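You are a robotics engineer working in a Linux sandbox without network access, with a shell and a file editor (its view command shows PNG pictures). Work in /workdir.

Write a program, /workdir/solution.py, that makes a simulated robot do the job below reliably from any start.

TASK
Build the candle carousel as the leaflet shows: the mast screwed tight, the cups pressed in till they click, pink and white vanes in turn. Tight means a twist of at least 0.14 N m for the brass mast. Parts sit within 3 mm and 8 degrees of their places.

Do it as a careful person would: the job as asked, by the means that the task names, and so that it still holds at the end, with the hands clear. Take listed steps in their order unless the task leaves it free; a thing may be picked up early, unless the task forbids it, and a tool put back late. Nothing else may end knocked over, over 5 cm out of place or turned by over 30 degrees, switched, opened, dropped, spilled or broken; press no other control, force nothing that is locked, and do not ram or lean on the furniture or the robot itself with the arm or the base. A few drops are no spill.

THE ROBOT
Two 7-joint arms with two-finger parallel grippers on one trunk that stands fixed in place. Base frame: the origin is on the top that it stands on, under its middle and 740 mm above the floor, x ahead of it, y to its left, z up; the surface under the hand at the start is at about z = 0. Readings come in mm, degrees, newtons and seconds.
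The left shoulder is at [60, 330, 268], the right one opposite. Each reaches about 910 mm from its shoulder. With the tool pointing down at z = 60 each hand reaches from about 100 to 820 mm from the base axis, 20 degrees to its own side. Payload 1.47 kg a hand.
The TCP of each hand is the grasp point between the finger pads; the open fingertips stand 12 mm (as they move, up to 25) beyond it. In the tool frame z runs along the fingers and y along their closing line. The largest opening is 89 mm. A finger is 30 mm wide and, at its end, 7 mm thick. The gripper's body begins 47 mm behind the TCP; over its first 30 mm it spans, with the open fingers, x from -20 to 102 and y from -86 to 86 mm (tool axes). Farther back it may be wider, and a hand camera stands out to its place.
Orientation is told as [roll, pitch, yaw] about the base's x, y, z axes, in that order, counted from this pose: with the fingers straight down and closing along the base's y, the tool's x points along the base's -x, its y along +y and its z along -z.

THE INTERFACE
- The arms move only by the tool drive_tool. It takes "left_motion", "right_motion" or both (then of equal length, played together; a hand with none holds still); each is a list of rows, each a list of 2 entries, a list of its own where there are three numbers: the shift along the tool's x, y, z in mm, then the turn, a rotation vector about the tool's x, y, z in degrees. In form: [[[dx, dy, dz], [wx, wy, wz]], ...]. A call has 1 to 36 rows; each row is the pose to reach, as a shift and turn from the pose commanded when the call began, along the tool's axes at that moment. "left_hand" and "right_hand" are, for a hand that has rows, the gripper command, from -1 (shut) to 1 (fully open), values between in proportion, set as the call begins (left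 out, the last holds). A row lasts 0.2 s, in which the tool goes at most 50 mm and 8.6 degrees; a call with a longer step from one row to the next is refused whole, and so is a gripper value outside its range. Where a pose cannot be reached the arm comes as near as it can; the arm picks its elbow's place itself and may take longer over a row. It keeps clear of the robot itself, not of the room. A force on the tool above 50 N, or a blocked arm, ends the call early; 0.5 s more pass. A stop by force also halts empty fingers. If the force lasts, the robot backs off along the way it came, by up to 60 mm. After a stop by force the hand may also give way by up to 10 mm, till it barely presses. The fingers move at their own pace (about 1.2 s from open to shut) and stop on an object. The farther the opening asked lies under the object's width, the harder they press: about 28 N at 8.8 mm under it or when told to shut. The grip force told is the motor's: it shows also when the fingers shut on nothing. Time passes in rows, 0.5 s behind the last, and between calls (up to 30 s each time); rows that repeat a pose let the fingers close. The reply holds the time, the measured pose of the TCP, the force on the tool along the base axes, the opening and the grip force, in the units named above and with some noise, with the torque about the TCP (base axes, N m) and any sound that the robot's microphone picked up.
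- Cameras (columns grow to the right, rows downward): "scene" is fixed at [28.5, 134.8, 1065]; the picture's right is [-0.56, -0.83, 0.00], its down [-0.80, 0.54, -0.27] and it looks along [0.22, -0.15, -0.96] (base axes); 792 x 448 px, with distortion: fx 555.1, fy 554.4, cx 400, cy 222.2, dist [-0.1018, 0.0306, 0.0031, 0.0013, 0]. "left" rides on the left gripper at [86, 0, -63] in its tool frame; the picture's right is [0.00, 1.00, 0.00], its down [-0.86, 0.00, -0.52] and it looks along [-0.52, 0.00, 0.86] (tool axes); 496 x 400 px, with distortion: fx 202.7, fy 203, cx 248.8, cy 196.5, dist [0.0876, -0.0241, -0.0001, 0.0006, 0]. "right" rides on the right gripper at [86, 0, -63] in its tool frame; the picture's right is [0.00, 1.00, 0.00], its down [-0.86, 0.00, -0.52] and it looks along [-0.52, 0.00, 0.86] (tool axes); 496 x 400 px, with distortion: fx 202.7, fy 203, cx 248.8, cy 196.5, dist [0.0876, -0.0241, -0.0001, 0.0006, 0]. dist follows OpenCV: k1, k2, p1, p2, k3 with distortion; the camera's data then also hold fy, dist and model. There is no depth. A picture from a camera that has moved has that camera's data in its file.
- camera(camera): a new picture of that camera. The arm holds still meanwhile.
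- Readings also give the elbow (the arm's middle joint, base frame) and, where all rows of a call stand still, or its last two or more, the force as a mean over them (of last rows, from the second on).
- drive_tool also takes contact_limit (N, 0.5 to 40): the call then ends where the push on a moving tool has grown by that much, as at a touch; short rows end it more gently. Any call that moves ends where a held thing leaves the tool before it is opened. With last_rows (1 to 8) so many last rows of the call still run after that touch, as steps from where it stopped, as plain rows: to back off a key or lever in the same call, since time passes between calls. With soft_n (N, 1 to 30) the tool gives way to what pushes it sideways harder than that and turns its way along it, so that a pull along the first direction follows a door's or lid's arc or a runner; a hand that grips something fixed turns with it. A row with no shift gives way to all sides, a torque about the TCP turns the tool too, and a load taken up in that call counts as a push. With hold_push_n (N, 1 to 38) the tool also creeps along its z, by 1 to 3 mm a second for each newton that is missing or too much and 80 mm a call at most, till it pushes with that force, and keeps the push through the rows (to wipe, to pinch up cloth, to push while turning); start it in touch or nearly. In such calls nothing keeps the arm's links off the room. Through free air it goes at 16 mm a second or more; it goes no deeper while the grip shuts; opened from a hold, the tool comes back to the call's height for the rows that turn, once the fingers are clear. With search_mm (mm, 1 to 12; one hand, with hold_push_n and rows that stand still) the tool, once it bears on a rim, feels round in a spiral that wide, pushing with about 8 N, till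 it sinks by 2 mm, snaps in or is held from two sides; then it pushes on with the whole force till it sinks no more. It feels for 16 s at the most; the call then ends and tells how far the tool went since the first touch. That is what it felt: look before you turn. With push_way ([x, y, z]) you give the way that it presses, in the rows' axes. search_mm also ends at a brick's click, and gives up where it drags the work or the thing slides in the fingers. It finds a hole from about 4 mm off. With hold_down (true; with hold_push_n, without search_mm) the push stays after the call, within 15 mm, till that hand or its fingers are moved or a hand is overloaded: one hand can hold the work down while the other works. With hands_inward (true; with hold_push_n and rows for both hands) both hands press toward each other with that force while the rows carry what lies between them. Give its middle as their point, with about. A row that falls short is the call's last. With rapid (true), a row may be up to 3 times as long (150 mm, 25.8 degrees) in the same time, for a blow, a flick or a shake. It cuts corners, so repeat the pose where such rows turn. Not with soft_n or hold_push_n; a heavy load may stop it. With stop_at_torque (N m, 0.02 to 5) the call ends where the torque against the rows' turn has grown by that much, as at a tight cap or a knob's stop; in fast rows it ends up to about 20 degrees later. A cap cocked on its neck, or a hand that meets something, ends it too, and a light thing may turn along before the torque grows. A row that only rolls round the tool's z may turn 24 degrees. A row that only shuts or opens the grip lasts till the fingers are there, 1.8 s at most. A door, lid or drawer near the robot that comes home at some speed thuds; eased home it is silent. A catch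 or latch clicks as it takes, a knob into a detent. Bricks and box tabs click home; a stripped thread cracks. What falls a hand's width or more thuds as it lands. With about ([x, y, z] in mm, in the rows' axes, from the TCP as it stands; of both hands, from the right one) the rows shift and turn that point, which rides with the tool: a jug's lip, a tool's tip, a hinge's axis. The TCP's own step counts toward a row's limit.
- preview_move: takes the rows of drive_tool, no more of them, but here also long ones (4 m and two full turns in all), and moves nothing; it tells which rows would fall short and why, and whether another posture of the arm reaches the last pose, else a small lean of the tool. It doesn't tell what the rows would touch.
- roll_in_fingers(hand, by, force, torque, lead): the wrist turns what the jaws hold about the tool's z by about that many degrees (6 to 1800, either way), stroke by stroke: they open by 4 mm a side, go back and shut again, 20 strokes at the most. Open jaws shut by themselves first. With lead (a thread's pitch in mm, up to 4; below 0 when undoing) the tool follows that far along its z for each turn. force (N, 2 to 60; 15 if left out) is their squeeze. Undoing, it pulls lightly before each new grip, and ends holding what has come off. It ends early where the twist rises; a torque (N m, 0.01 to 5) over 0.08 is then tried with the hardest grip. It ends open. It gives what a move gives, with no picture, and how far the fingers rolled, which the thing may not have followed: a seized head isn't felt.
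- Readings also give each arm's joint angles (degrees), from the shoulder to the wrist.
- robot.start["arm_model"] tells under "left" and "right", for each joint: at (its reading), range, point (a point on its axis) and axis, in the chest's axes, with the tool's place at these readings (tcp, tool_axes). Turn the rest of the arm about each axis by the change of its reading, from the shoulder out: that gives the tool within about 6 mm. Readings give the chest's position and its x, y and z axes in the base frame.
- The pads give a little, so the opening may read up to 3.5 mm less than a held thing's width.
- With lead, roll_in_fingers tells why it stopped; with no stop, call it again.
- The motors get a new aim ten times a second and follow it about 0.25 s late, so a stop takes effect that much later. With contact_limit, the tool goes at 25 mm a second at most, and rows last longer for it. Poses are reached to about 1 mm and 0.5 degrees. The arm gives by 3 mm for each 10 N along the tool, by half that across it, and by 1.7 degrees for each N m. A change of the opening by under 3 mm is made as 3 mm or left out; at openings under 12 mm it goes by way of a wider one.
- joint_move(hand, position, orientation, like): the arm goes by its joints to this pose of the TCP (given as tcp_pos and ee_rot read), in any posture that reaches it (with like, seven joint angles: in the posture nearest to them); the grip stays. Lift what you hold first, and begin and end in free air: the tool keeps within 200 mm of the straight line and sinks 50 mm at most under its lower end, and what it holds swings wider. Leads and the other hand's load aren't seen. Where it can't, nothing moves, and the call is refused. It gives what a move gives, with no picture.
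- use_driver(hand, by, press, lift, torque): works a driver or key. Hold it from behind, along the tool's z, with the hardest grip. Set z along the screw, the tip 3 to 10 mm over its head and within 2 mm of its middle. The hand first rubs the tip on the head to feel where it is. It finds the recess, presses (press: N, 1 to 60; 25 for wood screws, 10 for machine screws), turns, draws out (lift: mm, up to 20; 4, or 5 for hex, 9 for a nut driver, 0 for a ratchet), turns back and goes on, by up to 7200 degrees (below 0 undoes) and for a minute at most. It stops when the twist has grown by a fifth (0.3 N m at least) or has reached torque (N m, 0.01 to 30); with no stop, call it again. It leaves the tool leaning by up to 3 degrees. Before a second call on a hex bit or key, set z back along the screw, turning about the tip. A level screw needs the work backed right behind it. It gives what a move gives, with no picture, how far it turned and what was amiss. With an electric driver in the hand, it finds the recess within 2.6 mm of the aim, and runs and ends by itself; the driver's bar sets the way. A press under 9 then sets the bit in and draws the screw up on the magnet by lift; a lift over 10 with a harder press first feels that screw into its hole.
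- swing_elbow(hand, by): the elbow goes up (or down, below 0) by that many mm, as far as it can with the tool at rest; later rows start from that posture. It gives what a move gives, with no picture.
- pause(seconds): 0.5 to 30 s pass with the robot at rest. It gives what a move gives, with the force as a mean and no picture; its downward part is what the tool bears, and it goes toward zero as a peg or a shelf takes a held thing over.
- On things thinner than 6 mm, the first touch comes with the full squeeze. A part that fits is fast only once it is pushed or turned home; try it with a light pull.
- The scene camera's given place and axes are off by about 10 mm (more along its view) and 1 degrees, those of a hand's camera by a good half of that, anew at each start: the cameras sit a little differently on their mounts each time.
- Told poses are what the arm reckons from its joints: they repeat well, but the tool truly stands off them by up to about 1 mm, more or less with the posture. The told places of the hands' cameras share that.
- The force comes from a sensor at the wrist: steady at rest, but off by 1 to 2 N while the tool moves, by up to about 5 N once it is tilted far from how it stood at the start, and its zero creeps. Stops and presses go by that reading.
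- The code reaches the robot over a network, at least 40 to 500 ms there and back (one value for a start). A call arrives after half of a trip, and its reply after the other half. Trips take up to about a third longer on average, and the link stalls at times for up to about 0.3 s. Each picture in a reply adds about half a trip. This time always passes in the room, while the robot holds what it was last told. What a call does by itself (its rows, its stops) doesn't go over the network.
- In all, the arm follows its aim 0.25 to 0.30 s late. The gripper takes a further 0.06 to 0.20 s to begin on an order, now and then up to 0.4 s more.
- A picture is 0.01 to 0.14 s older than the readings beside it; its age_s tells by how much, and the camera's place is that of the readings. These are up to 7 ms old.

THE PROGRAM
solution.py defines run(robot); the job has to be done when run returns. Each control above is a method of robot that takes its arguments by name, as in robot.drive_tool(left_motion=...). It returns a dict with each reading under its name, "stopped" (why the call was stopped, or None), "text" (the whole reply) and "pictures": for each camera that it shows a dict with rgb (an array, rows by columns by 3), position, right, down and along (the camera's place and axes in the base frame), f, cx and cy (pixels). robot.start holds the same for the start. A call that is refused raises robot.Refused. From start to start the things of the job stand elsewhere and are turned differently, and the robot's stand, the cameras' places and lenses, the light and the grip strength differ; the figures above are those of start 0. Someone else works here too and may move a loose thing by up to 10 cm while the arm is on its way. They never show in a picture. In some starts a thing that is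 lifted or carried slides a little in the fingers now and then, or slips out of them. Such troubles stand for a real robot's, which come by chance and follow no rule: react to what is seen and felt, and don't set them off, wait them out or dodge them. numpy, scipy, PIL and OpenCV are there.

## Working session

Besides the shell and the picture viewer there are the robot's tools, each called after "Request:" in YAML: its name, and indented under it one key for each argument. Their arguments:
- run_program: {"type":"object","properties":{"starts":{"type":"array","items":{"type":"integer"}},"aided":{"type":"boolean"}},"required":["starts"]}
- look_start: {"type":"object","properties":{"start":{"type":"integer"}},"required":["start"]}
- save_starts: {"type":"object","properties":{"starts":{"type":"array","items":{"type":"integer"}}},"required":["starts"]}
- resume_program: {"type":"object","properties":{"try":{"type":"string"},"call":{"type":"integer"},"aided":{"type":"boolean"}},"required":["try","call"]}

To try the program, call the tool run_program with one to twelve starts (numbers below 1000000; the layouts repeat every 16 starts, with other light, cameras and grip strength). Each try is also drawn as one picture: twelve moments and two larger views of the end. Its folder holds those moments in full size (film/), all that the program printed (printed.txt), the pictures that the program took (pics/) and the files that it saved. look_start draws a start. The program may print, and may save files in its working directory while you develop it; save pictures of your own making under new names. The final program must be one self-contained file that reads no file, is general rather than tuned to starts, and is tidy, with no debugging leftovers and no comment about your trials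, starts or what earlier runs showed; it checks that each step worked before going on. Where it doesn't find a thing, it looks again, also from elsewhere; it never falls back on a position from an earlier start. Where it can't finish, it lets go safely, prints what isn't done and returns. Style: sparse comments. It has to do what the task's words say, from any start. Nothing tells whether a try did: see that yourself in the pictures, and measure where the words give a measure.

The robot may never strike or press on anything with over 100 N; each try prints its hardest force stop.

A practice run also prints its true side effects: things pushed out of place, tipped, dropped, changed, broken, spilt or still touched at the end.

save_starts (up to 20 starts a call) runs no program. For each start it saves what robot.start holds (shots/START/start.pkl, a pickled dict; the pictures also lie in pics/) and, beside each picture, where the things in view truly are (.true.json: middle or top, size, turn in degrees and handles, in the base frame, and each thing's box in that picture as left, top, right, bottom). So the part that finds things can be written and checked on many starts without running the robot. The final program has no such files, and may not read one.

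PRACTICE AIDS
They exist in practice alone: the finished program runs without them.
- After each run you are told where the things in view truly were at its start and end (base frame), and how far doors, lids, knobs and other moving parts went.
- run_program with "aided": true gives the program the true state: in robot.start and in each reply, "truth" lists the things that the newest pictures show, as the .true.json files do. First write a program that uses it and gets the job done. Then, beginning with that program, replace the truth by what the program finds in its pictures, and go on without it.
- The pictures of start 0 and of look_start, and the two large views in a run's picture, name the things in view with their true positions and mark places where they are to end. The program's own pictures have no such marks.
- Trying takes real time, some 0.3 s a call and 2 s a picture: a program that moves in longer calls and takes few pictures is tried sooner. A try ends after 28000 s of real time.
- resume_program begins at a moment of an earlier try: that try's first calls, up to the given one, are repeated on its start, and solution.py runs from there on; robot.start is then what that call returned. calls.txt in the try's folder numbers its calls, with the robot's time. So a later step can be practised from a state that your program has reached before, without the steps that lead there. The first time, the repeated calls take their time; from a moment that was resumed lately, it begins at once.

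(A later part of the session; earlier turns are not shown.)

```bash
cd /workdir && wc -l src/*.py && cat mk.sh && cat src/70_build.py
```

```text
   125 src/00_geom.py
    96 src/10_kin.py
   190 src/20_shapes.py
   303 src/30_vision.py
   213 src/35_find.py
    83 src/40_room.py
   379 src/50_arm.py
   274 src/60_plan.py
   606 src/70_build.py
  2269 total
#!/bin/bash
# ./mk.sh            -> clean program;  ./mk.sh "{cfg}" -> dev build
cd /workdir
if [ -z "$1" ]; then cat src/*.py > solution.py; else (cat src/*.py; echo "CFG = $1"; cat devrun.py) > solution.py; fi
python -c "import ast;ast.parse(open('solution.py').read())"


# ---------------------------------------------------------------- building

OFFSETS = np.stack(np.meshgrid(*[np.arange(-6, 6.1, 0.25)] * 2, [0.0], indexing="ij"), -1)[:, :, 0]
PATIENCE = 7
ORDER = ("mast", "deck", "cup", "candle", "hub")
THREAD = 1150  # the mast turns by more than this on its way down


def in_place(kind, off):
    """Whether a part that is this far off its seat counts as seated."""
    turn = apart(off, pose())[1] if kind in VANES else angle_between(off[:3, 2], EZ)
    return norm(off[:2, 3]) < 4 and abs(off[2, 3]) < (4 if kind in ("deck", "hub") else 6) and turn < 12


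class Builder:
    def __init__(self, robot):
        self.link, self.room = Link(robot), Room()
        self.arms = [Arm(self.link, self.room, hand) for hand in HANDS]
        self.arms[0].partner, self.arms[1].partner = self.arms[::-1]
        self.surveys, self.rolled, self.shun, self.strokes, self.latest = 0, 0, [], [], None
        self.tight = self.reviewed = False

    # ---- knowing where things are

    def only(self, kind):
        things = self.room.of_kind(kind)
        if not things:
            self.room.stale = True
            raise Trouble(f"the {kind} is not found")
        return things[0]

    def nearest_arm(self, point):
        return min(self.arms, key=lambda arm: abs(norm((point - arm.chain.shoulder)[:2]) - 330))

    def survey(self):
        """Looks over the whole table and finds all that is not yet mounted."""
        room, views = self.room, []
        for arm in self.arms:
            arm.partner.park()
            arm.set_gap(OPEN)
            for T in arm.lookouts(self.surveys):
                with contextlib.suppress(Trouble):
                    arm.travel(T)
                    views.append(arm.look())
        if not self.surveys:
            self.calibrate(views)
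        room.things = [t for t in room.things if t.host or t.kind == "base"]
        self.follow(views, 2000)
        if self.surveys and room.of_kind("base"):
            self.adopt(views)
        doubtful = []
        for kind, count in COUNTS.items():
            missing = count - len(room.of_kind(kind))
            found = find(kind, views, room.things, missing) if missing else []
            sure = [t for t in found[:missing] if t.quality > SURE + 0.08]
            room.things += sure
            doubtful += found[len(sure):][:3 * (missing - len(sure))]
        self.surveys += 1
        posts = [np.zeros(3)] + [arm.chain.shoulder for arm in self.arms]
        room.map_clutter(views, posts)
        for guess in doubtful:
            if len(room.of_kind(guess.kind)) < COUNTS[guess.kind] and not guess.shape.flat:
                close = self.nearest_arm(guess.centre).inspect(guess.centre, 3)
                thing = seek(guess.kind, close or views, guess.centre, room.things)
                if thing.quality > SURE and not any(thing.clashes(t) for t in room.things):
                    room.things.append(thing)
                    room.map_clutter(views, posts)
        room.stale = False

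    def calibrate(self, views):
        """Finds how the cameras sit on the hands, from the base and the trays."""
        things = []
        for kind in FLAT:
            things += find(kind, views, things, 1)[:1]
        for reaches in ((9, 6, 4, 3), (4, 3, 2)):
            fit(things, views, STANDING, reaches=reaches, eyes=[arm.eye for arm in self.arms])
            things = [t for t in things if t.quality > SURE]

    def adopt(self, views):
        """Counts a part as mounted if it is seen in a seat that was taken to be free; only its click tells of a cup."""
        for kind in ("mast", "deck", "candle", "hub") + VANES:
            for host, seat in self.seats(kind) if kind in ORDER or self.mounted("hub") else ():
                tries = [Thing(kind, host.T @ seat @ pose(R=rot(EZ, turn))) for turn in range(0, SHAPES[kind].period % 360 or 1, 15)]
                thing = max(tries, key=lambda t: self.sighting(t, views))
                if self.sighting(thing, views) > SURE - 0.08:
                    thing.host, thing.seat = host, inv(host.T) @ thing.T
                    self.room.things.append(thing)

    def refit(self, thing, views):
        seen = Thing(thing.kind, thing.T)
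        settle(seen, best_views(views, thing.centre), [t for t in self.room.things if t is not thing])
        return seen

    def sighting(self, thing, views):
        """How well a part is seen where it is taken to sit; 0 if it is seen off that place."""
        seen = self.refit(thing, views)
        return seen.quality * in_place(thing.kind, inv(thing.T) @ seen.T)

    def presence(self, thing, views):
        """Above 0 if a part shows in its seat, below 0 if the seat shows without it."""
        votes = [evidence(thing, [view], self.room.things) for view in views] + [0]
        return 1 if max(votes) > 0.35 or self.sighting(thing, views) > 0.25 else min(votes) + max(votes)

    def track(self, thing, views, within=0):
        """Finds a thing again, with all that it carries; tells whether it was found."""
        others, carried = [t for t in self.room.things if t is not thing], self.room.carried_by(thing)
        close, period = best_views(views, thing.centre) or views, thing.shape.period or 360
        marked = thing.kind in ("base", "hub") and sum(t.kind == "cup" for t in carried) < COUNTS["cup"]
        if thing.kind == "hub" and thing.host:
            tries = rotor_fits(thing, carried, [view.behind([t for t in others if t not in carried], thing) for view in close])
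        else:
            tries = [Thing(thing.kind, thing.T @ pose(R=rot(EZ, k * period / 5))) for k in ((0, -1, 1, -2, 2) if marked else (0,))]
            for trial in tries:
                settle(trial, close, others, (9, 5, 3, 2), STANDING if thing.host else FREE)
        best = max(tries, key=lambda t: t.quality + 0.02 * (t is tries[0]))
        if best.quality < SURE + 0.1 * (not thing.shape.flat) and within:
            found = find(thing.kind, views, [t for t in others if t.host is None], 1, thing.centre, within)
            best = max([best] + found, key=lambda t: t.quality)
        if best.quality < SURE - 0.1:
            return False
        close, moved = best_views(views, best.centre, 3), norm(best.centre - thing.centre) > 4
        if thing.kind == "base" and not marked and (within or moved):
            period = 5
        turns = sorted((best.T @ pose(R=rot(EZ, turn)) for turn in range(0, 360, period)), key=lambda T: apart(T, thing.T)[1])

        def doubt(T):
            parts = [Thing(t.kind, T @ inv(thing.T) @ t.T) for t in carried]
            around = parts + [t for t in others if t not in carried]
            shown = sum(evidence(t, close, around) for t in parts if t.kind not in ("mast", "deck", "hub"))
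            return min(apart(T, thing.T)[1], 30) / (200 if moved else 50) - shown
        if thing.kind == "base" and not moved:
            turns = [T for T in turns if apart(T, thing.T)[1] < 46]
        self.room.move(thing, min(turns, key=doubt) if len(turns) > 1 else turns[0])
        thing.quality = best.quality
        return True

    def follow(self, views, within):
        """Finds the base again, and the hub that turns freely on it."""
        for thing in self.room.of_kind("base") + [t for t in self.room.of_kind("hub") if t.host]:
            if views:
                self.track(thing, views, within * (thing.host is None))

    def study_grip(self, arm, view, way=-EZ):
        """Sees how far the load has slid along that way between the pads."""
        thing, closing = arm.held, arm.tool[:3, 1]
        axes = frame(way - closing * np.dot(closing, way) + 0.01 * arm.tool[:3, 2], closing)
        slide, swivel = (FIXED, 0.3, 4, FIXED, FIXED, FIXED), (1, 0.3, 3, FIXED, 5, FIXED)
        best = max(0.2, support(thing.in_hand(), [view]) - 0.03)
        stay, as_taken = [np.zeros(3)], (arm.tool @ inv(arm.grasp.T) - thing.T)[:3, 3]
        slid = [s * axes[:, 2] for s in (-6, 6, 12, 18, 24, 30)] + [as_taken]
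        for starts, loose in ((stay, slide), (slid, slide), (stay * (thing.kind not in ("cup", "candle")), swivel)):
            trials = [thing.in_hand(start) for start in starts]
            for trial in trials:
                fit([trial], [view], loose, axes, reaches=(7, 4, 2.5, 2))
            for trial in sorted(trials, key=lambda t: t.quality)[-1:]:
                if trial.quality > best:
                    thing.T, best = trial.T, trial.quality
            best = max(0.35, support(thing.in_hand(), [view]) + 0.12)
        arm.grip = inv(thing.T) @ arm.tool

    # ---- where things belong

    def seats(self, kind):
        """The free seats for a part of this kind: the thing that has each, and the pose in its frame."""
        host = self.only("hub" if kind in VANES else "base")
        if kind in VANES:
            seats = [(host, pose(SLOT_RADIUS * heading(a) + HUB_FACE * EZ, rot(EZ, a))) for a in range(0, 360, 60)]
            for vane in self.room.carried_by(host):
                seats = [(h, s) for h, s in seats if round(apart(s, vane.seat)[1] / 60) % 2 == (vane.kind != kind)]
        elif kind == "candle":
            seats = [(cup, pose(CUP_FLOOR * EZ)) for cup in self.room.of_kind("cup") if cup.host]
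        elif kind == "cup":
            seats = [(host, pose(HOLE_RADIUS * heading(a) + (BASE_TOP - CUP_STEM) * EZ)) for a in (0, 90, 180, 270)]
        else:
            seats = [(host, pose(EZ * (BASE_TOP + {"mast": 0, "deck": BOSS_TOP, "hub": MAST_TOP - HUB_BORE}[kind])))]
        return [(h, s) for h, s in seats if not any(t.host is h and apart(s, t.seat)[0] < 5 for t in self.room.of_kind(kind))]

    def plan(self, thing):
        seats = self.seats(thing.kind)
        turns = [0] if thing.kind in VANES else range(0, 360, 15 if len(seats) == 1 else 30)
        return Plan(self.arms, thing, [levelled(h.T @ s) @ pose(R=rot(EZ, turn)) for h, s in seats for turn in turns])

    def on_top(self, thing):
        """Whether it can be lifted without another loose part."""
        others = [t for t in self.room.loose(*ROUND, *VANES) if t is not thing]
        pts = apply(thing.T, thing.shape.points)
        return all(clearance(others, pts + h * EZ, 5).min() > 0 for h in (6, 9, 12, 16, 20, 25, 30))

    # ---- taking

    def fetch(self, kinds):
        """Picks up a part of one of these kinds: the colours in turn, and first what the rotor would come to cover."""
        middle = self.only("base").centre
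        things = self.room.loose(*[k for k in kinds if self.mounted(k) < COUNTS[k]])
        things.sort(key=lambda t: (not self.on_top(t), t.kind == self.latest, norm((t.centre - middle)[:2])))
        for thing, slides in [(t, 0) for t in things] + [(t, 3) for t in things]:
            pick, views = self.prepare(thing, slides)
            if pick:
                self.shun.append((pick.arm, pick.grasp.family))
                self.take(thing, pick, views)
                return pick.arm
        self.room.stale = True
        raise Trouble(f"no {kinds[0]} is found where it can be taken")

    def prepare(self, thing, slides):
        """Chooses a grasp from close views; a thing that offers none is slid into the open so many times at most."""
        def choose():
            plan = self.plan(thing)
            return plan.best_pick(self.shun) or slides and (plan.best_pinch(self.shun) or plan.best_slide(self.strokes[-4:]))
        choice = choose()
        if choice:
            views = self.close_views(choice.arm, thing)
            self.confirm(thing, views, 25)
            for slid in range(slides + 1):
                choice = choose()
                if choice and choice.grasp:
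                    return choice, views
                if not choice or slid == slides:
                    break
                views = self.slide(thing, choice)
        self.strokes = self.strokes[-4:][not choice:]
        return None, []

    def close_views(self, arm, thing):
        arm.set_gap(OPEN)
        return arm.inspect(thing.centre) or arm.partner.inspect(thing.centre)

    def slide(self, thing, choice):
        arm = choice.arm
        arm.partner.park()
        arm.set_gap(0)
        self.strokes.append(choice.goal)
        arm.travel(backed(shifted(choice.tool, 6 * EZ), 50), choice)
        self.room.stale = True
        if arm.move(shifted(choice.tool, 6 * EZ), 5, contact_limit=4) or not arm.shift(-20 * EZ, 1.5, contact_limit=2):
            raise Trouble(f"the fingertips did not touch down by the {thing.kind}")
        way = arm.tool[:3, :3].T @ choice.goal
        arm.drive([STILL] * 4 + [[(way * k / 25).tolist(), [0, 0, 0]] for k in range(1, 26)],
                  hold_push_n=2, push_way=(-arm.tool[2, :3]).tolist(), contact_limit=8)
        arm.shift(6 * EZ, 3)
        arm.withdraw(50, 10)
        thing.T = shifted(thing.T, choice.goal / 2)
        views = self.close_views(arm, thing)
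        if not (views and self.track(thing, views, 90)):
            raise Trouble(f"the {thing.kind} is not found after sliding it")
        self.room.stale = False
        return views

    def confirm(self, thing, views, within=0):
        before = thing.centre
        if not (views and self.track(thing, views, within)) or norm(thing.centre - before) > 12:
            self.room.stale = True
            raise Trouble(f"the {thing.kind} is not where it was")

    def take(self, thing, pick, views):
        arm, grasp = pick.arm, pick.grasp
        arm.partner.park()
        arm.set_gap(grasp.opening)
        arm.travel(backed(pick.tool, 60), pick)
        view = arm.look()
        self.confirm(thing, [view] + views)
        if misfit(thing, [view.behind(self.room.things, thing)]) > 0.6:
            self.room.stale = True
            raise Trouble(f"the {thing.kind} has been moved")
        goal = thing.T @ grasp.T
        self.room.stale = True
        arm.steer(backed(goal, 30), goal[:3, 2])
        if arm.move(goal, 5, contact_limit=4) and apart(arm.tool, goal)[0] > 3:
            raise Trouble(f"the fingers met something beside the {thing.kind}")
        self.close(arm, thing, grasp)
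        arm.shift(25 * EZ, 5)
        arm.shift(45 * EZ, 15)
        self.room.stale = False
        self.study_grip(arm, arm.look())

    def close(self, arm, thing, grasp):
        """Shuts the fingers; the pads square the thing up and centre it."""
        arm.drive([STILL] * 3, 0)
        if not grasp.width - min(3.5, 0.6 * grasp.width) < arm.gap < grasp.span + 3:
            raise Trouble(f"the fingers did not close on the {thing.kind}")
< truncated lines 299-301 >
...)[1]))
        thing.T = arm.tool @ inv(arm.grip)

    def pass_over(self, giver, plan, second):
        taker, thing = giver.partner, giver.held
        give, take = plan.meeting(giver, second)
        taker.park()
        giver.travel(give.tool, give)
        self.study_grip(giver, giver.look())
        taker.set_gap(second.opening)
        taker.travel(backed(thing.T @ second.T, 110), take)
        taker.move(backed(thing.T @ second.T, 50), 20)
        seen = thing.in_hand()
        fit([seen], [giver.look(), taker.look()], reaches=(8, 5, 3, 2))
        if seen.quality > 0.3 and apart(seen.T, thing.T)[0] < 8:
            thing.T, giver.grip = seen.T, inv(seen.T) @ giver.tool
        goal = thing.T @ second.T
        taker.steer(backed(goal, 25), goal[:3, 2])
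        if taker.move(goal, 5, contact_limit=4) and apart(taker.tool, goal)[0] > 3:
            raise Trouble("the hands touched")
        self.close(taker, thing, second)
        giver.held = None
        giver.set_gap(giver.grasp.opening)
        giver.withdraw(40, 8)
        giver.withdraw(70, 25)
        view = taker.look()
        self.study_grip(taker, view, -view.camera[:3, 1])
        giver.park()
        return taker

    # ---- putting

    def put(self, arm, choice):
        thing, fitting = arm.held, FITTINGS[arm.held.kind]
        host, seat = min(self.seats(thing.kind), key=lambda pair: apart(pair[0].T @ pair[1], choice.goal)[0])
        seat = seat @ pose(R=rot(EZ, bearing(choice.goal[:3, 0]) - bearing((host.T @ seat)[:3, 0])))
        arm.partner.park()
        arm.travel(shifted(choice.tool, (fitting.entry + 45) * EZ), choice)
        self.link.clicked = False
        self.insert(arm, host, seat)
        self.drive_home(arm)
        arm.held = None
        thing.T, thing.host, thing.seat = host.T @ seat, host, seat
        arm.set_gap(arm.grasp.width + fitting.release)
        if thing.kind == "mast" and arm.grasp.width == 8:
            arm.steer(shifted(thing.T @ arm.grasp.T, 4 * EZ), np.zeros(3))
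            self.run_down(arm)
        arm.withdraw(20, 5)
        arm.withdraw(30, 15)
        if thing.kind != "cup":
            self.check(arm, thing)

    def insert(self, arm, host, seat):
        """Tries the likeliest spot for the hole; each miss rules that spot out."""
        thing, fitting = arm.held, FITTINGS[arm.held.kind]
        tip, spread = thing.shape.low[2] * EZ, OFFSETS ** 2 @ [1, 2.5 if thing.kind in VANES else 1, 0]
        prior = np.exp(-spread / 1.6) + 0.05 * np.exp(-spread / 10)
        odds, views, way = prior, [], -EZ
        for attempt in range(-1, 12):
            views.append(arm.look())
            self.study_grip(arm, views[-1], way)
            self.locate(arm, host, views)
            goal = levelled(host.T @ seat)
            spot = OFFSETS.reshape(-1, 3)[ndimage.gaussian_filter(odds, 2.5 * fitting.play).argmax()]
            if attempt < 0:
                arm.move(goal @ pose((fitting.entry + 20) * EZ) @ arm.grip, 12, contact_limit=5)
                continue
            touched = arm.steer(goal @ pose(spot + (fitting.entry + 4) * EZ) @ arm.grip, -EZ, 4)
            if not touched and self.sink(arm, goal[2, 3], thing.kind in VANES or attempt > 0):
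                return
            miss = apply(inv(goal) @ thing.T, tip) - OFFSETS
            odds = odds * (1 - 0.92 * np.exp(-((miss[..., :2] / fitting.play) ** 4).sum(2)))
            early, way = thing.T[2, 3] - goal[2, 3] - fitting.entry, -EZ
            if early > 2.5 or thing.kind in VANES and -fitting.left < early < -2.5:
                thing.T, odds, way = shifted(thing.T, -early * EZ), prior, np.cross(EZ, arm.tool[:3, 1])
                arm.grip = inv(thing.T) @ arm.tool
            arm.shift((goal[2, 3] + fitting.entry + 18 - thing.T[2, 3]) * EZ, 4)
            views.clear()
        raise Trouble(f"the {thing.kind} does not go in")

    def sink(self, arm, level, feel):
        """Lowers the load till it touches, and may feel round on the rim; tells whether it went in."""
        thing, fitting = arm.held, FITTINGS[arm.held.kind]
        for _ in range(8):
            left = thing.T[2, 3] - level
            if 35 < left < fitting.entry - 20:
                arm.shift((20 - left) * EZ, 5, contact_limit=6)
            elif arm.shift(-min(left + 7, 36) * EZ, 1.5, contact_limit=3):
                left = thing.T[2, 3] - level
                if left < fitting.left:
                    return True
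                on_rim = feel and -(2.5 if thing.kind in VANES else 5) < left - fitting.entry < 2.5
                arm.press(fitting.coax, 4, **{"search_mm": 3} if on_rim else {})
                if thing.T[2, 3] - level > left - 2.5:
                    break
            elif left < 29:
                break
        return False

    def drive_home(self, arm):
        kind = arm.held.kind
        push = FITTINGS[kind].push
        if push:
            arm.press(push)
            if kind == "cup" and not self.link.clicked:
                arm.press(push + 9, 8)
            arm.ease()
            if kind == "cup" and not self.link.clicked:
                raise Trouble("the cup does not click")

    def locate(self, arm, host, views):
        """Finds the thing that has the seat in these views; else looks for it from higher up and breaks off."""
        before = host.T
        if self.track(host, views) and np.dot(apart(before, host.T), [1, 0.4]) < 10:
            return
        arm.get_clear()
        self.follow(arm.inspect(self.only("base").centre, 3, 380), 170)
        raise Trouble("the carousel is not where it was")

    def check(self, arm, thing):
        """Looks whether a part is in its seat, in doubt from more sides; gives the views."""
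        arm.set_gap(max(arm.gap, 30))
        for count, distance, within, need in ((2, 190, 0, 0.5), (4, 240, 170, -0.3)):
            views = arm.inspect(thing.centre, count, distance)
            self.follow(views, within)
            if self.presence(thing, views) > need:
                return views
        for part in [thing] + self.room.carried_by(thing):
            part.host = None
        self.room.stale = True
        raise Trouble(f"the {thing.kind} is not seen in its place")

    def review(self):
        """A last look at all the parts that only rest in their seats."""
        base = self.only("base")
        arm = self.nearest_arm(base.centre)
        views = arm.inspect(base.centre + 100 * EZ, 3, 260)
        self.follow(views, 170)
        for thing in self.room.of_kind("hub", "candle", *VANES):
            if self.presence(thing, views) < -0.3:
                self.check(arm, thing)
        self.reviewed = True

    def lay_down(self, arm):
        """Sets the load on a free spot of the mat; a round part is stood up if it can be."""
        thing, room = arm.held, self.room
        arm.partner.park()
        solids, cells = arm.obstacles(), GRID[::8, ::8][room.mat[::8, ::8]]
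        free = np.minimum(clearance(solids, cells, 64), room.SPREADS[(room.tops[tuple(cell_of(cells).T)][:, 1:] == 0).sum(1)])
        posts = np.minimum(clearance(room.trunk + [a.column for a in self.arms], cells, 150), 150)
        spots = cells[np.argsort(np.linalg.norm(cells - [330, 0, 0], axis=1) - 8 * free - 4 * posts)[:6]]
        turns = [tool_down(0, pitch) @ arm.grip[:3, :3].T for pitch in (0, -25, 25, -45)] + [np.eye(3)] * (thing.kind in ROUND)
        choices = []
        for spot, R, yaw in itertools.product(spots, turns, range(0, 360, 45)):
            T = pose(spot, rot(EZ, yaw) @ R) @ pose(-thing.shape.centre)
            T = shifted(T, -apply(T, thing.shape.points)[:, 2].min() * EZ)
            if arm.slack(solids, T @ arm.grip, arm.grasp.opening) > 0:
                fall = 0 if thing.kind in ROUND and T[2, 2] > 0.999 else apply(T, thing.shape.centre)[2]
                choices.append(Choice(fall / 3 + norm(spot - spots[0]) / 100, T @ arm.grip))
        for choice in itertools.islice(arm.reachable(choices, solids, lambda T: shifted(T, 100 * EZ)), 0, 12, 3):
            with contextlib.suppress(Trouble):
                arm.travel(shifted(choice.tool, 50 * EZ), choice)
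                break
        else:
            raise Trouble(f"there is no room to lay the {thing.kind} down")
        self.set_down(arm)

    def set_down(self, arm):
        """Lowers the load onto what lies under it, and lets go."""
        if arm.held:
            arm.shift(-(apply(arm.held.T, arm.held.shape.points)[:, 2].min() + 4) * EZ, 3, contact_limit=3)
        arm.held, self.room.stale = None, True
        arm.set_gap(arm.grasp.opening + 6)
        arm.withdraw(60, 10)

    # ---- the mast

    def run_down(self, arm):
        """Spins the mast down its thread with the fingertips."""
        for _ in range(7):
            reply = arm.act("roll_in_fingers", hand=arm.hand, by=1800, force=16, torque=0.05, lead=1.0)
            arm.aim, rolled = arm.tool, abs(reply["fingers rolled"])
            self.rolled += rolled
            if reply["stopped"] and (self.rolled > THREAD or rolled < 20):
                break

    def reach_mast(self, grips, opening):
        """Brings a hand round the mounted mast in one of these grips."""
        mast, choices = self.only("mast"), []
        for arm in self.arms:
            solids, found = arm.scenery(), []
            for grip in grips:
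                T, turned_on = mast.T @ grip, mast.T @ pose(R=rot(EZ, -30)) @ grip
                slack = arm.least_slack(solids, [T, turned_on, backed(T, 30), backed(T, 60), backed(turned_on, 60)], opening)
                if slack > 0:
                    found.append(Choice(max(6 - slack, 0), T, goal=inv(pose(mast.T[:3, 3])) @ T))
            choices += itertools.islice(arm.reachable(found, solids, lambda T: backed(T, 90)), 1)
        if not choices:
            raise Trouble("no hand gets at the mast")
        choice = min(choices, key=lambda c: c.cost)
        arm = choice.arm
        arm.partner.park()
        arm.set_gap(opening)
        arm.travel(backed(choice.tool, 75), choice)
        self.locate(arm, mast.host, [arm.look()])
        goal = pose(mast.T[:3, 3]) @ choice.goal
        arm.steer(backed(goal, 50), goal[:3, 2])
        if arm.move(goal, 5, contact_limit=5):
            raise Trouble("the fingers met the mast")
        return arm, goal

    def twist(self):
        """Takes the mast by its wide foot and turns it; tells whether the twist is there."""
        centre = np.array([-2.0, 0, 13])
        turns = [tool_down(yaw, -38) for yaw in range(0, 360, 15)]
        arm, goal = self.reach_mast([pose(25 * EZ - R @ centre, R) for R in turns], 40)
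        for _ in range(6):
            arm.move(goal, 5, contact_limit=5)
            arm.drive([STILL] * 3, 0)
            if abs(arm.gap - 24) > 3:
                raise Trouble("the fingers did not close on the foot of the mast")
            down = -arm.tool[2, :3]
            arm.press(10)
            reply = arm.drive([[[0, 0, 0], (down * a).tolist()] for a in range(1, 31)], hold_push_n=10, push_way=down.tolist(),
                              about=centre.tolist(), stop_at_torque=0.22)
            arm.ease()
            arm.set_gap(40)
            tight = "torque grew" in (reply["stopped"] or "")
            if tight:
                break
        arm.withdraw(75, 15)
        return arm, tight

    def tighten(self):
        mast = self.only("mast")
        if self.rolled < THREAD:
            arm, _ = self.reach_mast([g.T for g in grasps("mast") if g.width == 8], 24)
            self.run_down(arm)
            arm.withdraw(60, 10)
        arm, tight = self.twist()
        self.rolled = 0
        if not tight:
            raise Trouble("the mast is not tight yet")
        if self.refit(mast, self.check(arm, mast)).T[2, 3] > mast.T[2, 3] + 2.4:
            raise Trouble("the mast is not down on the base")
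        self.tight = True

    # ---- the whole job

    def mount(self, *kinds):
        arm = next((a for a in self.arms if a.held), None) or self.fetch(kinds)
        for _ in range(3 * (arm.grasp.span == arm.grasp.width)):
            plan = self.plan(arm.held)
            choice = arm.grasp.final and plan.put(arm, arm.grip, arm.grasp.width, -2.5)
            if choice:
                self.put(arm, choice)
                self.shun, self.strokes, self.latest = [], [], plan.thing.kind
                return
            present = copy.copy(arm.grasp)
            present.T, present.final = arm.grip, False
            second = plan.onward(arm, present)[1]
            if second is None:
                break
            arm = self.pass_over(arm, plan, second)
        kind = arm.held.kind
        self.lay_down(arm)
        raise Trouble(f"the {kind} has to be taken afresh")

    def mounted(self, kind):
        return sum(t.host is not None for t in self.room.of_kind(kind))

    def steps_left(self):
        """The leaflet's steps that are still to do, in their order."""
        steps = [(f"mount a {kind}", functools.partial(self.mount, kind))
                 for kind in ORDER for _ in range(COUNTS[kind] - self.mounted(kind))]
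        if not self.tight:
            steps.insert(1 - self.mounted("mast"), ("tighten the mast", self.tighten))
        steps += [(f"mount a {kind}", functools.partial(self.mount, *VANES)) for kind in VANES for _ in range(COUNTS[kind] - self.mounted(kind))]
        return steps + [("look the carousel over", self.review)] * (not self.reviewed)

    def step(self):
        if self.room.stale and not any(arm.held for arm in self.arms):
            self.survey()
        if self.steps_left():
            self.steps_left()[0][1]()

    def recover(self, let_go):
        """Gets the hands away from the work, and lays a load down if told to."""
        for arm in sorted(self.arms, key=lambda arm: arm.held is not None):
            with contextlib.suppress(Trouble):
                arm.get_clear()
                if arm.held and let_go:
                    self.lay_down(arm)
        self.room.stale |= let_go

    def rise(self):
        for arm in self.arms:
            arm.move(raised(arm.tool, 380))

    def build(self):
        self.rise()
        setbacks = collections.Counter()
        while self.steps_left() and max(setbacks.values(), default=0) < PATIENCE:
            stage = len(self.steps_left())
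            try:
                self.step()
            except Trouble as trouble:
                print(f"Setback: {trouble}.")
                setbacks[stage] += 1
                self.recover(let_go=setbacks[stage] % 3 == 0)
        self.recover(let_go=True)
        for arm in self.arms:
            with contextlib.suppress(Trouble):
                if arm.held:
                    self.set_down(arm)
                arm.park()
        left = [name for name, _ in self.steps_left()]
        print("Not done: " + ", ".join(left) + "." if left else "The carousel is built.")


def run(robot):
    Builder(robot).build()
```

```bash
cd /workdir && cat src/60_plan.py
```

```text
# ---------------------------------------------------------------- grasps

class Grasp:
    """A tool pose in a thing's frame; with a final one the thing can be put in its place."""

    def __init__(self, point, closing, approach, width, cost, final=False, aside=0.0, family=None):
        R = frame(approach, closing)
        self.T = pose(point - R @ [aside, 0, finger_tip(width)], R)
        self.span, self.width, self.cost, self.final, self.family = width, width, cost, final, family or self
        self.opening = max(width + 11, 14)

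    def rough(self, width):
        """Marks that the thing may shift as the fingers shut, down to that width."""
        self.width = width
        return self

    def narrowed(self):
        """The same grasp with the fingers less wide open, for tight places."""
        twin = copy.copy(self)
        twin.opening, twin.cost = max(self.span + 6, 13), self.cost + 5
        return twin


# Width, height at which the fingertips cross the axis, lean from the axis, and how far off their middle they cross it.
ROUND_GRIPS = {
    "mast": [(8, 98, 0, 0), (24, 6, 48, -2), (24, 10, 40, 6)],
    "deck": [(57.4, 5.5, 41, 10), (57.4, 5.5, 50, 11), (57.4, 9, 180, 0)],
    "cup": [(19.4, 14.3, 0, 0), (19.4, 17, 25, 8), (19.4, 18.5, 48, 9), (19.4, 20, 25, -4), (19.4, 21, 36, -9),
            (9.4, 8, 180, 0), (9.4, 4.5, 130, -8)],
    "candle": [(13, 43, 0, 0), (13, 43, 25, 0), (13, 35, 48, -7.5), (13, 28, 132, 7.5)],
    "hub": [(16, 46, 0, 0), (16, 48, 25, 7), (16, 20, 180, 0), (16, 18, 155, -7)],
}


def round_grasps(kind):
    found = []
    for rank, (width, height, lean, aside) in enumerate(ROUND_GRIPS[kind]):
        final = lean < 90 and (kind != "cup" or aside >= 0)  # a cup is pressed in by its dish
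        for side in (1, -1):
            family = None
            for yaw in range(0, 360, 15 if lean < 90 else 30):
                R = rot(EZ, yaw) @ rot(EY, lean)
                cost = 4 * bool(rank) + (lean > 0 and side > 0)
                found.append(Grasp(height * EZ, side * R[:, 1], -R[:, 2], width, cost, final, -side * aside, family))
                family = found[-1].family
    return found


def lattice(*spans):
    return np.array(list(itertools.product(*(np.arange(a + 0.5, b) if b > a else [a] for a, b in spans))))


def face_grasps(normal, width, face, reaches, cost):
    """Grasps on two faces of a vane that leave the top of its block to the other hand."""
    keep_out = np.concatenate([SHAPES[VANES[0]].points, box((-16, 16), (-18, 18), (14, 70)).surface(5)])
    found = []
    for way, reach in itertools.product(range(0, 360, 18), reaches):
        R = frame(rot(normal, way) @ np.cross(normal, EX if normal[0] == 0 else EY), normal)
        across, depth, fitting = face @ R[:, 0], face @ R[:, 2], []
        for middle in np.arange(across.min() - 11, across.max() + 11, 1.5):
            under = np.abs(across - middle) < 15
            tips = depth[under].min() + reach - 0.5
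            area = (under & (depth < tips)).sum()
            point = R @ [middle, face[0] @ normal, tips]
            grasp = Grasp(point, normal, R[:, 2], width, 0)
            pts = apply(inv(grasp.T), keep_out)
            if area > 28 and all(fingers(gap)[0].distance(pts, 2).min() > 1.2 for gap in (grasp.opening, width + 3)):
                fitting.append((point, area))
        for k in {0, len(fitting) // 2, len(fitting) - 1} if fitting else ():
            point, area = fitting[k]
            found += [Grasp(point, s * normal, R[:, 2], width, cost + 100 / area, family=found[0].family if found else None) for s in (1, -1)]
    return found


@functools.lru_cache(maxsize=None)
def vane_grasps():
    found = []
    for side, (lean, tips) in itertools.product((1, -1), ((0, 13), (0, 15.5), (-18, 13.5), (18, 14), (0, 17.5), (-30, 15), (30, 16))):
        R = rot(EY, lean)
        cost = abs(lean) / 9 + 2.5 * (side < 0) + max(tips - 15, 0) * 2
        found.append(Grasp(tips * EZ, side * EY, -R[:, 2], 12, cost, True, -side * (1.5 + 0.12 * max(lean, 0))))
    blade = apply(BLADE, lattice((22, 66), (-16, 16), (0, 0)))
    blade = blade[SHAPES[VANES[0]].distance(blade) < -0.5]
    return (found + face_grasps(EX, 12, lattice((0, 0), (-6, 6), (0, 11)), (6, 8, 10), 0)
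            + face_grasps(EY, 12, lattice((-6, 6), (0, 0), (0, 11)), (7, 10), 0)
            + face_grasps(EY, 3.6, lattice((-4, 4), (0, 0), (-PEG_LENGTH, 0)), (7, 11), 1.5)
            + face_grasps(BLADE[:3, 2], 2, blade, (9, 16), 1.5))


def cup_pinches():
    """The rim between the very fingertips."""
    turns = [rot(EZ, yaw) @ rot(EY, 64) for yaw in range(0, 360, 6)]
    return [Grasp(CUP_TOP * EZ, R[:, 1], -R[:, 2], 19.4, 10, aside=-2).rough(17) for R in turns]


def vane_pinches():
    """Across the blade or the block; the pads may roll the vane till they meet on its blade."""
    pts, found = SHAPES[VANES[0]].points, []
    for roll, lean, along in itertools.product(range(0, 360, 15), (0, -20, 20, -40, 40), (-8, 40, 52, 64)):
        closing = rot(EX, roll) @ EY
        R = frame(rot(closing, lean) @ np.cross(closing, EX), closing)
        local = (pts - apply(BLADE, along * EX)) @ R
        local, family = local[np.abs(local[:, 0]) < 15], None
        low, high = local.min(0), local.max(0)
        for short, side in itertools.product((0, 2.5, 5, 9), (1, -1)):
            tips = high[2] - short
            sides = [local[np.abs(local[:, 1] - y) < 2, 2].min() for y in (low[1], high[1])]
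            if tips > min(sides) + 1 and tips > max(sides) - 0.3 * (max(sides) - min(sides)):
                point = apply(BLADE, along * EX) + R @ [0, (low[1] + high[1]) / 2, tips]
                cost = 10 + max(max(sides) + 2 - tips, 0)
                found.append(Grasp(point, side * closing, R[:, 2], high[1] - low[1], cost, family=family).rough(2))
                family = found[-1].family
    return found


@functools.lru_cache(maxsize=None)
def pinches(kind):
    """Rough grasps that only serve to carry a thing out of a tight place."""
    return vane_pinches() if kind in VANES else cup_pinches() if kind == "cup" else []


@functools.lru_cache(maxsize=None)
def grasps(kind):
    return sorted(vane_grasps() if kind in VANES else round_grasps(kind), key=lambda g: g.cost)


# How far a part goes in past the rim, how much of that may be left when it first meets its seat, its play, the push that
# slides it over a chamfer, the push that seats it, and how far the fingers open to leave it.
Fitting = collections.namedtuple("Fitting", "entry left play coax push release")
FITTINGS = {"mast": Fitting(11, 7.4, 1.0, 6, 0, 8), "deck": Fitting(130, 10, 2.0, 5, 3, 10), "cup": Fitting(9.1, 5.4, 0.9, 10, 26, 9),
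            "candle": Fitting(13.5, 6.7, 1.3, 6, 6, 9), "hub": Fitting(24, 10, 2.0, 5, 3, 12),
            **dict.fromkeys(VANES, Fitting(13.5, 6.5, 1.8, 4, 2, 4.5))}


class Plan:
    """Ways to get one thing from where it lies into one of these poses."""

    def __init__(self, arms, thing, goals):
        self.arms, self.thing, self.goals = arms, thing, goals
        self.grasps = grasps(thing.kind)
        self.best_put = functools.lru_cache(maxsize=None)(lambda arm, g: self.put(arm, g.T, g.width))
        self.suits = functools.lru_cache(maxsize=None)(self.hands_fit)

    def picks(self, arm, among):
        solids, others, choices = arm.scenery(), arm.scenery([self.thing]), []
        for grasp in among:
            T = self.thing.T @ grasp.T
            tilt = angle_between(T[:3, 2], -EZ)
            if tilt < 66 and arm.least_slack(others, [shifted(T, h * EZ) for h in (0, 20, 45, 70)], grasp.width) > -1:
                for way in (grasp, grasp.narrowed()):
                    slack = arm.least_slack(solids, [backed(T, d) for d in (0, 14, 32, 60)], way.opening)
                    if slack > -1:
                        choices.append(Choice(way.cost + (tilt / 30) ** 2 + max(5 - slack, 0) * 0.6 + 6 * (slack < 0), T, way))
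                    if slack > 0:
                        break
        return list(itertools.islice(arm.reachable(choices, others, lambda T: backed(T, 60), lambda T: shifted(backed(T, 60), 80 * EZ)), 40))

    def put(self, arm, grip, width, need=-0.5):
        """The best way to put the thing in its place when it is held so."""
        fitting, choices = FITTINGS[self.thing.kind], []
        solids = arm.scenery([self.thing])
        waiting = [t for t in arm.room.loose(*VANES) if t is not self.thing and self.thing.kind in VANES]
        for goal in self.goals:
            T = goal @ grip
            way = [T, backed(T, 20), backed(T, 50)] + [shifted(T, h * EZ) for h in np.arange(20, fitting.entry + 45, 25)]
            slack = arm.least_slack(solids, way, width + fitting.release)
            if slack > need:
                shade = sum(4 * ramp(norm((apply(goal, 45 * EX) - t.centre)[:2]), 130, 50) for t in waiting)
                choices.append(Choice(max(6 - slack, 0) * 0.4 + shade, T, goal=goal))
        return next(arm.reachable(choices, solids, lambda T: backed(T, 60), lambda T: shifted(T, (fitting.entry + 60) * EZ)), None)

    def hands_fit(self, giver, first, second):
        """Whether the other hand can come in for the second grasp, and the giver leave the first."""
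        taker = giver.partner
        for out, back in ((0, 0), (0, 25), (25, 0), (0, 60), (60, 0), (0, 110), (110, 0)):
            solids = giver.hand_solids(backed(first.T, out), first.opening if out else first.width)
            pts, need = taker.cloud(round(second.width if out else second.opening))
            if (clearance(solids, apply(backed(second.T, back), pts), 12) < 1.6 * need + 1).any():
                return False
        return True

    def onward(self, arm, grasp, twice=True):
        """The cost of going on from this grasp, and the other hand's grasp if the thing has to be passed."""
        put = grasp.final and self.best_put(arm, grasp.family)
        if put:
            return put.cost, None
        for final in (True, False) if twice and self.thing.kind in VANES else (True,):
            usable = arm.partner if final else arm
            if any(self.best_put(usable, g.family) for g in self.grasps if g.final):
                for second in self.grasps:
                    if second.final == final and (not final or self.best_put(usable, second.family)) and self.suits(arm, grasp, second):
                        cost = self.onward(arm.partner, second, False)[0]
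                        if cost < math.inf:
                            return cost + 6 + second.cost, second
        return math.inf, None

    def best_pick(self, shun=()):
        best = Choice(math.inf, None)
        for among in ([g for g in self.grasps if g.cost < 4], [g for g in self.grasps if g.cost >= 4]):
            picks = [c for arm in self.arms for c in self.picks(arm, among)] if best.cost > 9 else []
            for pick in sorted(picks, key=lambda c: c.cost):
                cost = pick.cost + 5 * shun.count((pick.arm, pick.grasp.family))
                exits = (pick.arm.can_leave(T, pick.posture) for T in (backed(pick.tool, 60), shifted(pick.tool, 70 * EZ)))
                if cost + 6 * (not pick.grasp.final) < best.cost - 1 and all(exits):
                    best = min(best, pick._replace(cost=cost + min(self.onward(pick.arm, pick.grasp)[0], 30)), key=lambda c: c.cost)
        return best if best.arm else None

    def best_pinch(self, shun=()):
        picks = [c for arm in self.arms for c in self.picks(arm, pinches(self.thing.kind))]
        picks.sort(key=lambda c: c.cost + 5 * shun.count((c.arm, c.grasp.family)))
        return next((c for c in picks if c.arm.can_leave(backed(c.tool, 60), c.posture)), None)

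    def slides(self, spot):
        """Shifts that take the thing along the table, the one that leaves most room around that spot first."""
        room, others = self.arms[0].room, self.arms[0].obstacles([self.thing], [arm.column for arm in self.arms])
        pts = apply(self.thing.T, self.thing.shape.points) + 2 * EZ
        funnel = spot + np.concatenate([ring(r, z) for r, z in ((14, -5), (28, -5), (40, 15), (60, 70), (100, 110), (35, 190), (75, 190))])
        least = min(room.clearance(others, pts, 5).min(), 1) - 1.5
        shifts = [size * heading(a) for size in (30, 55) for a in range(0, 360, 20)]
        shifts = [d for d in shifts if all(room.clearance(others, pts + s * d, 5).min() > least for s in np.arange(1, 9) / 8)]
        return sorted(shifts, key=lambda d: ramp(room.clearance(others, funnel + d, 5), 4, 0).sum())

    def best_slide(self, tried=()):
        """Where the shut fingertips touch down, behind the thing or else on it; the goal is their stroke."""
        thing, hand = self.thing, self.arms[0]
        body = apply(thing.T, thing.shape.pieces[0].vertices if thing.kind in VANES else thing.shape.points)
        spot = np.append(body.mean(0)[:2], body[:, 2].max())
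        edges = [(0, x) for x in (0, -10, 10)] + [(s * pitch, s * 15) for pitch in (20, 40) for s in (1, -1)]
        poses = [pose(spot, tool_down(yaw, pitch)) @ pose([-x, 0, -finger_tip(0)]) for pitch, x in edges for yaw in range(0, 360, 24)]
        shifts = [d for d in self.slides(spot) if all(angle_between(d, stroke) > 25 for stroke in tried)][:12]
        for behind, shift in itertools.product((True, False), shifts):
            leads = [-back * unit(shift) + (level - spot[2]) * EZ for level in (0, TRAY_TOP) if level < spot[2] - 5
                     for back in (19, 26, 34, 44, 56, 78)] if behind else [0 * EZ]
            strokes = []
            for T in poses:
                free = (d for d in leads if hand.least_slack([thing], [backed(shifted(T, d + 3 * EZ), k) for k in (0, 15)], 0) > behind)
                strokes += [(shifted(T, d), shift - d * [0.6, 0.6, 0]) for d in itertools.islice(free, 1)]
            choice = self.best_stroke(strokes)
            if choice:
                return choice
        return None

    def best_stroke(self, strokes):
        choices = []
        for arm in self.arms:
            others, found = arm.scenery([self.thing]), []
            for T, stroke in strokes:
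                way = [shifted(T, s * stroke + 2.5 * EZ) for s in np.linspace(0, 1, 6)]
                slack = arm.least_slack(others, way + [backed(way[k], d) for k in (0, -1) for d in (25, 60)], 0)
                if slack > 0 and arm.slack(others + [self.thing], shifted(T, -4 * EZ), 0) < -2:
                    found.append(Choice((angle_between(T[:3, 2], -EZ) / 25) ** 2 + norm(stroke) / 15 - 2 * min(slack, 1.4), T, goal=stroke))
            choices += itertools.islice(arm.reachable(found, others, lambda T: backed(T, 80)), 6)
        choices.sort(key=lambda c: c.cost)
        return next((c for c in choices if c.arm.can_leave(backed(c.tool, 60), c.posture)), None)

    def meeting(self, giver, second):
        """Where both hands can meet in the air: the giver's choice, and the taker's at a distance."""
        taker, ways = giver.partner, (giver.grip[:3, 2], second.T[:3, 2])
        between = frame(ways[0] - ways[1], ways[0] + ways[1] + 0.01 * giver.grip[:3, 0])
        poses = [pose(place, frame(heading(yaw - 90 * giver.side), -EZ) @ rot(EZ, roll) @ between.T)
                 for place in ([430, 0, 400], [370, 70, 440], [370, -70, 440]) for yaw in (0, -30, 30) for roll in (0, -35, 35, -70, 70)]
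        found = []
        for arm, grip in ((giver, giver.grip), (taker, second.T)):
            solids = arm.obstacles([self.thing], [])
            choices = [Choice(0, T @ grip, goal=k) for k, T in enumerate(poses)]
            found.append({c.goal: c for c in reversed(list(arm.reachable(choices, solids, lambda T: backed(T, 110))))})
        for k in sorted(found[0].keys() & found[1].keys(), key=lambda k: found[0][k].cost + found[1][k].cost):
            give, take = found[0][k], found[1][k]
            around = giver.obstacles([self.thing], taker.solids(take.tool, second.opening, take.posture))
            if giver.slack(around, give.tool, giver.gap, give.posture) > 0 and taker.slack(taker.obstacles([self.thing], []), take.tool, OPEN) > 10:
                return give, take
        raise Trouble("the hands find no place to meet")
```

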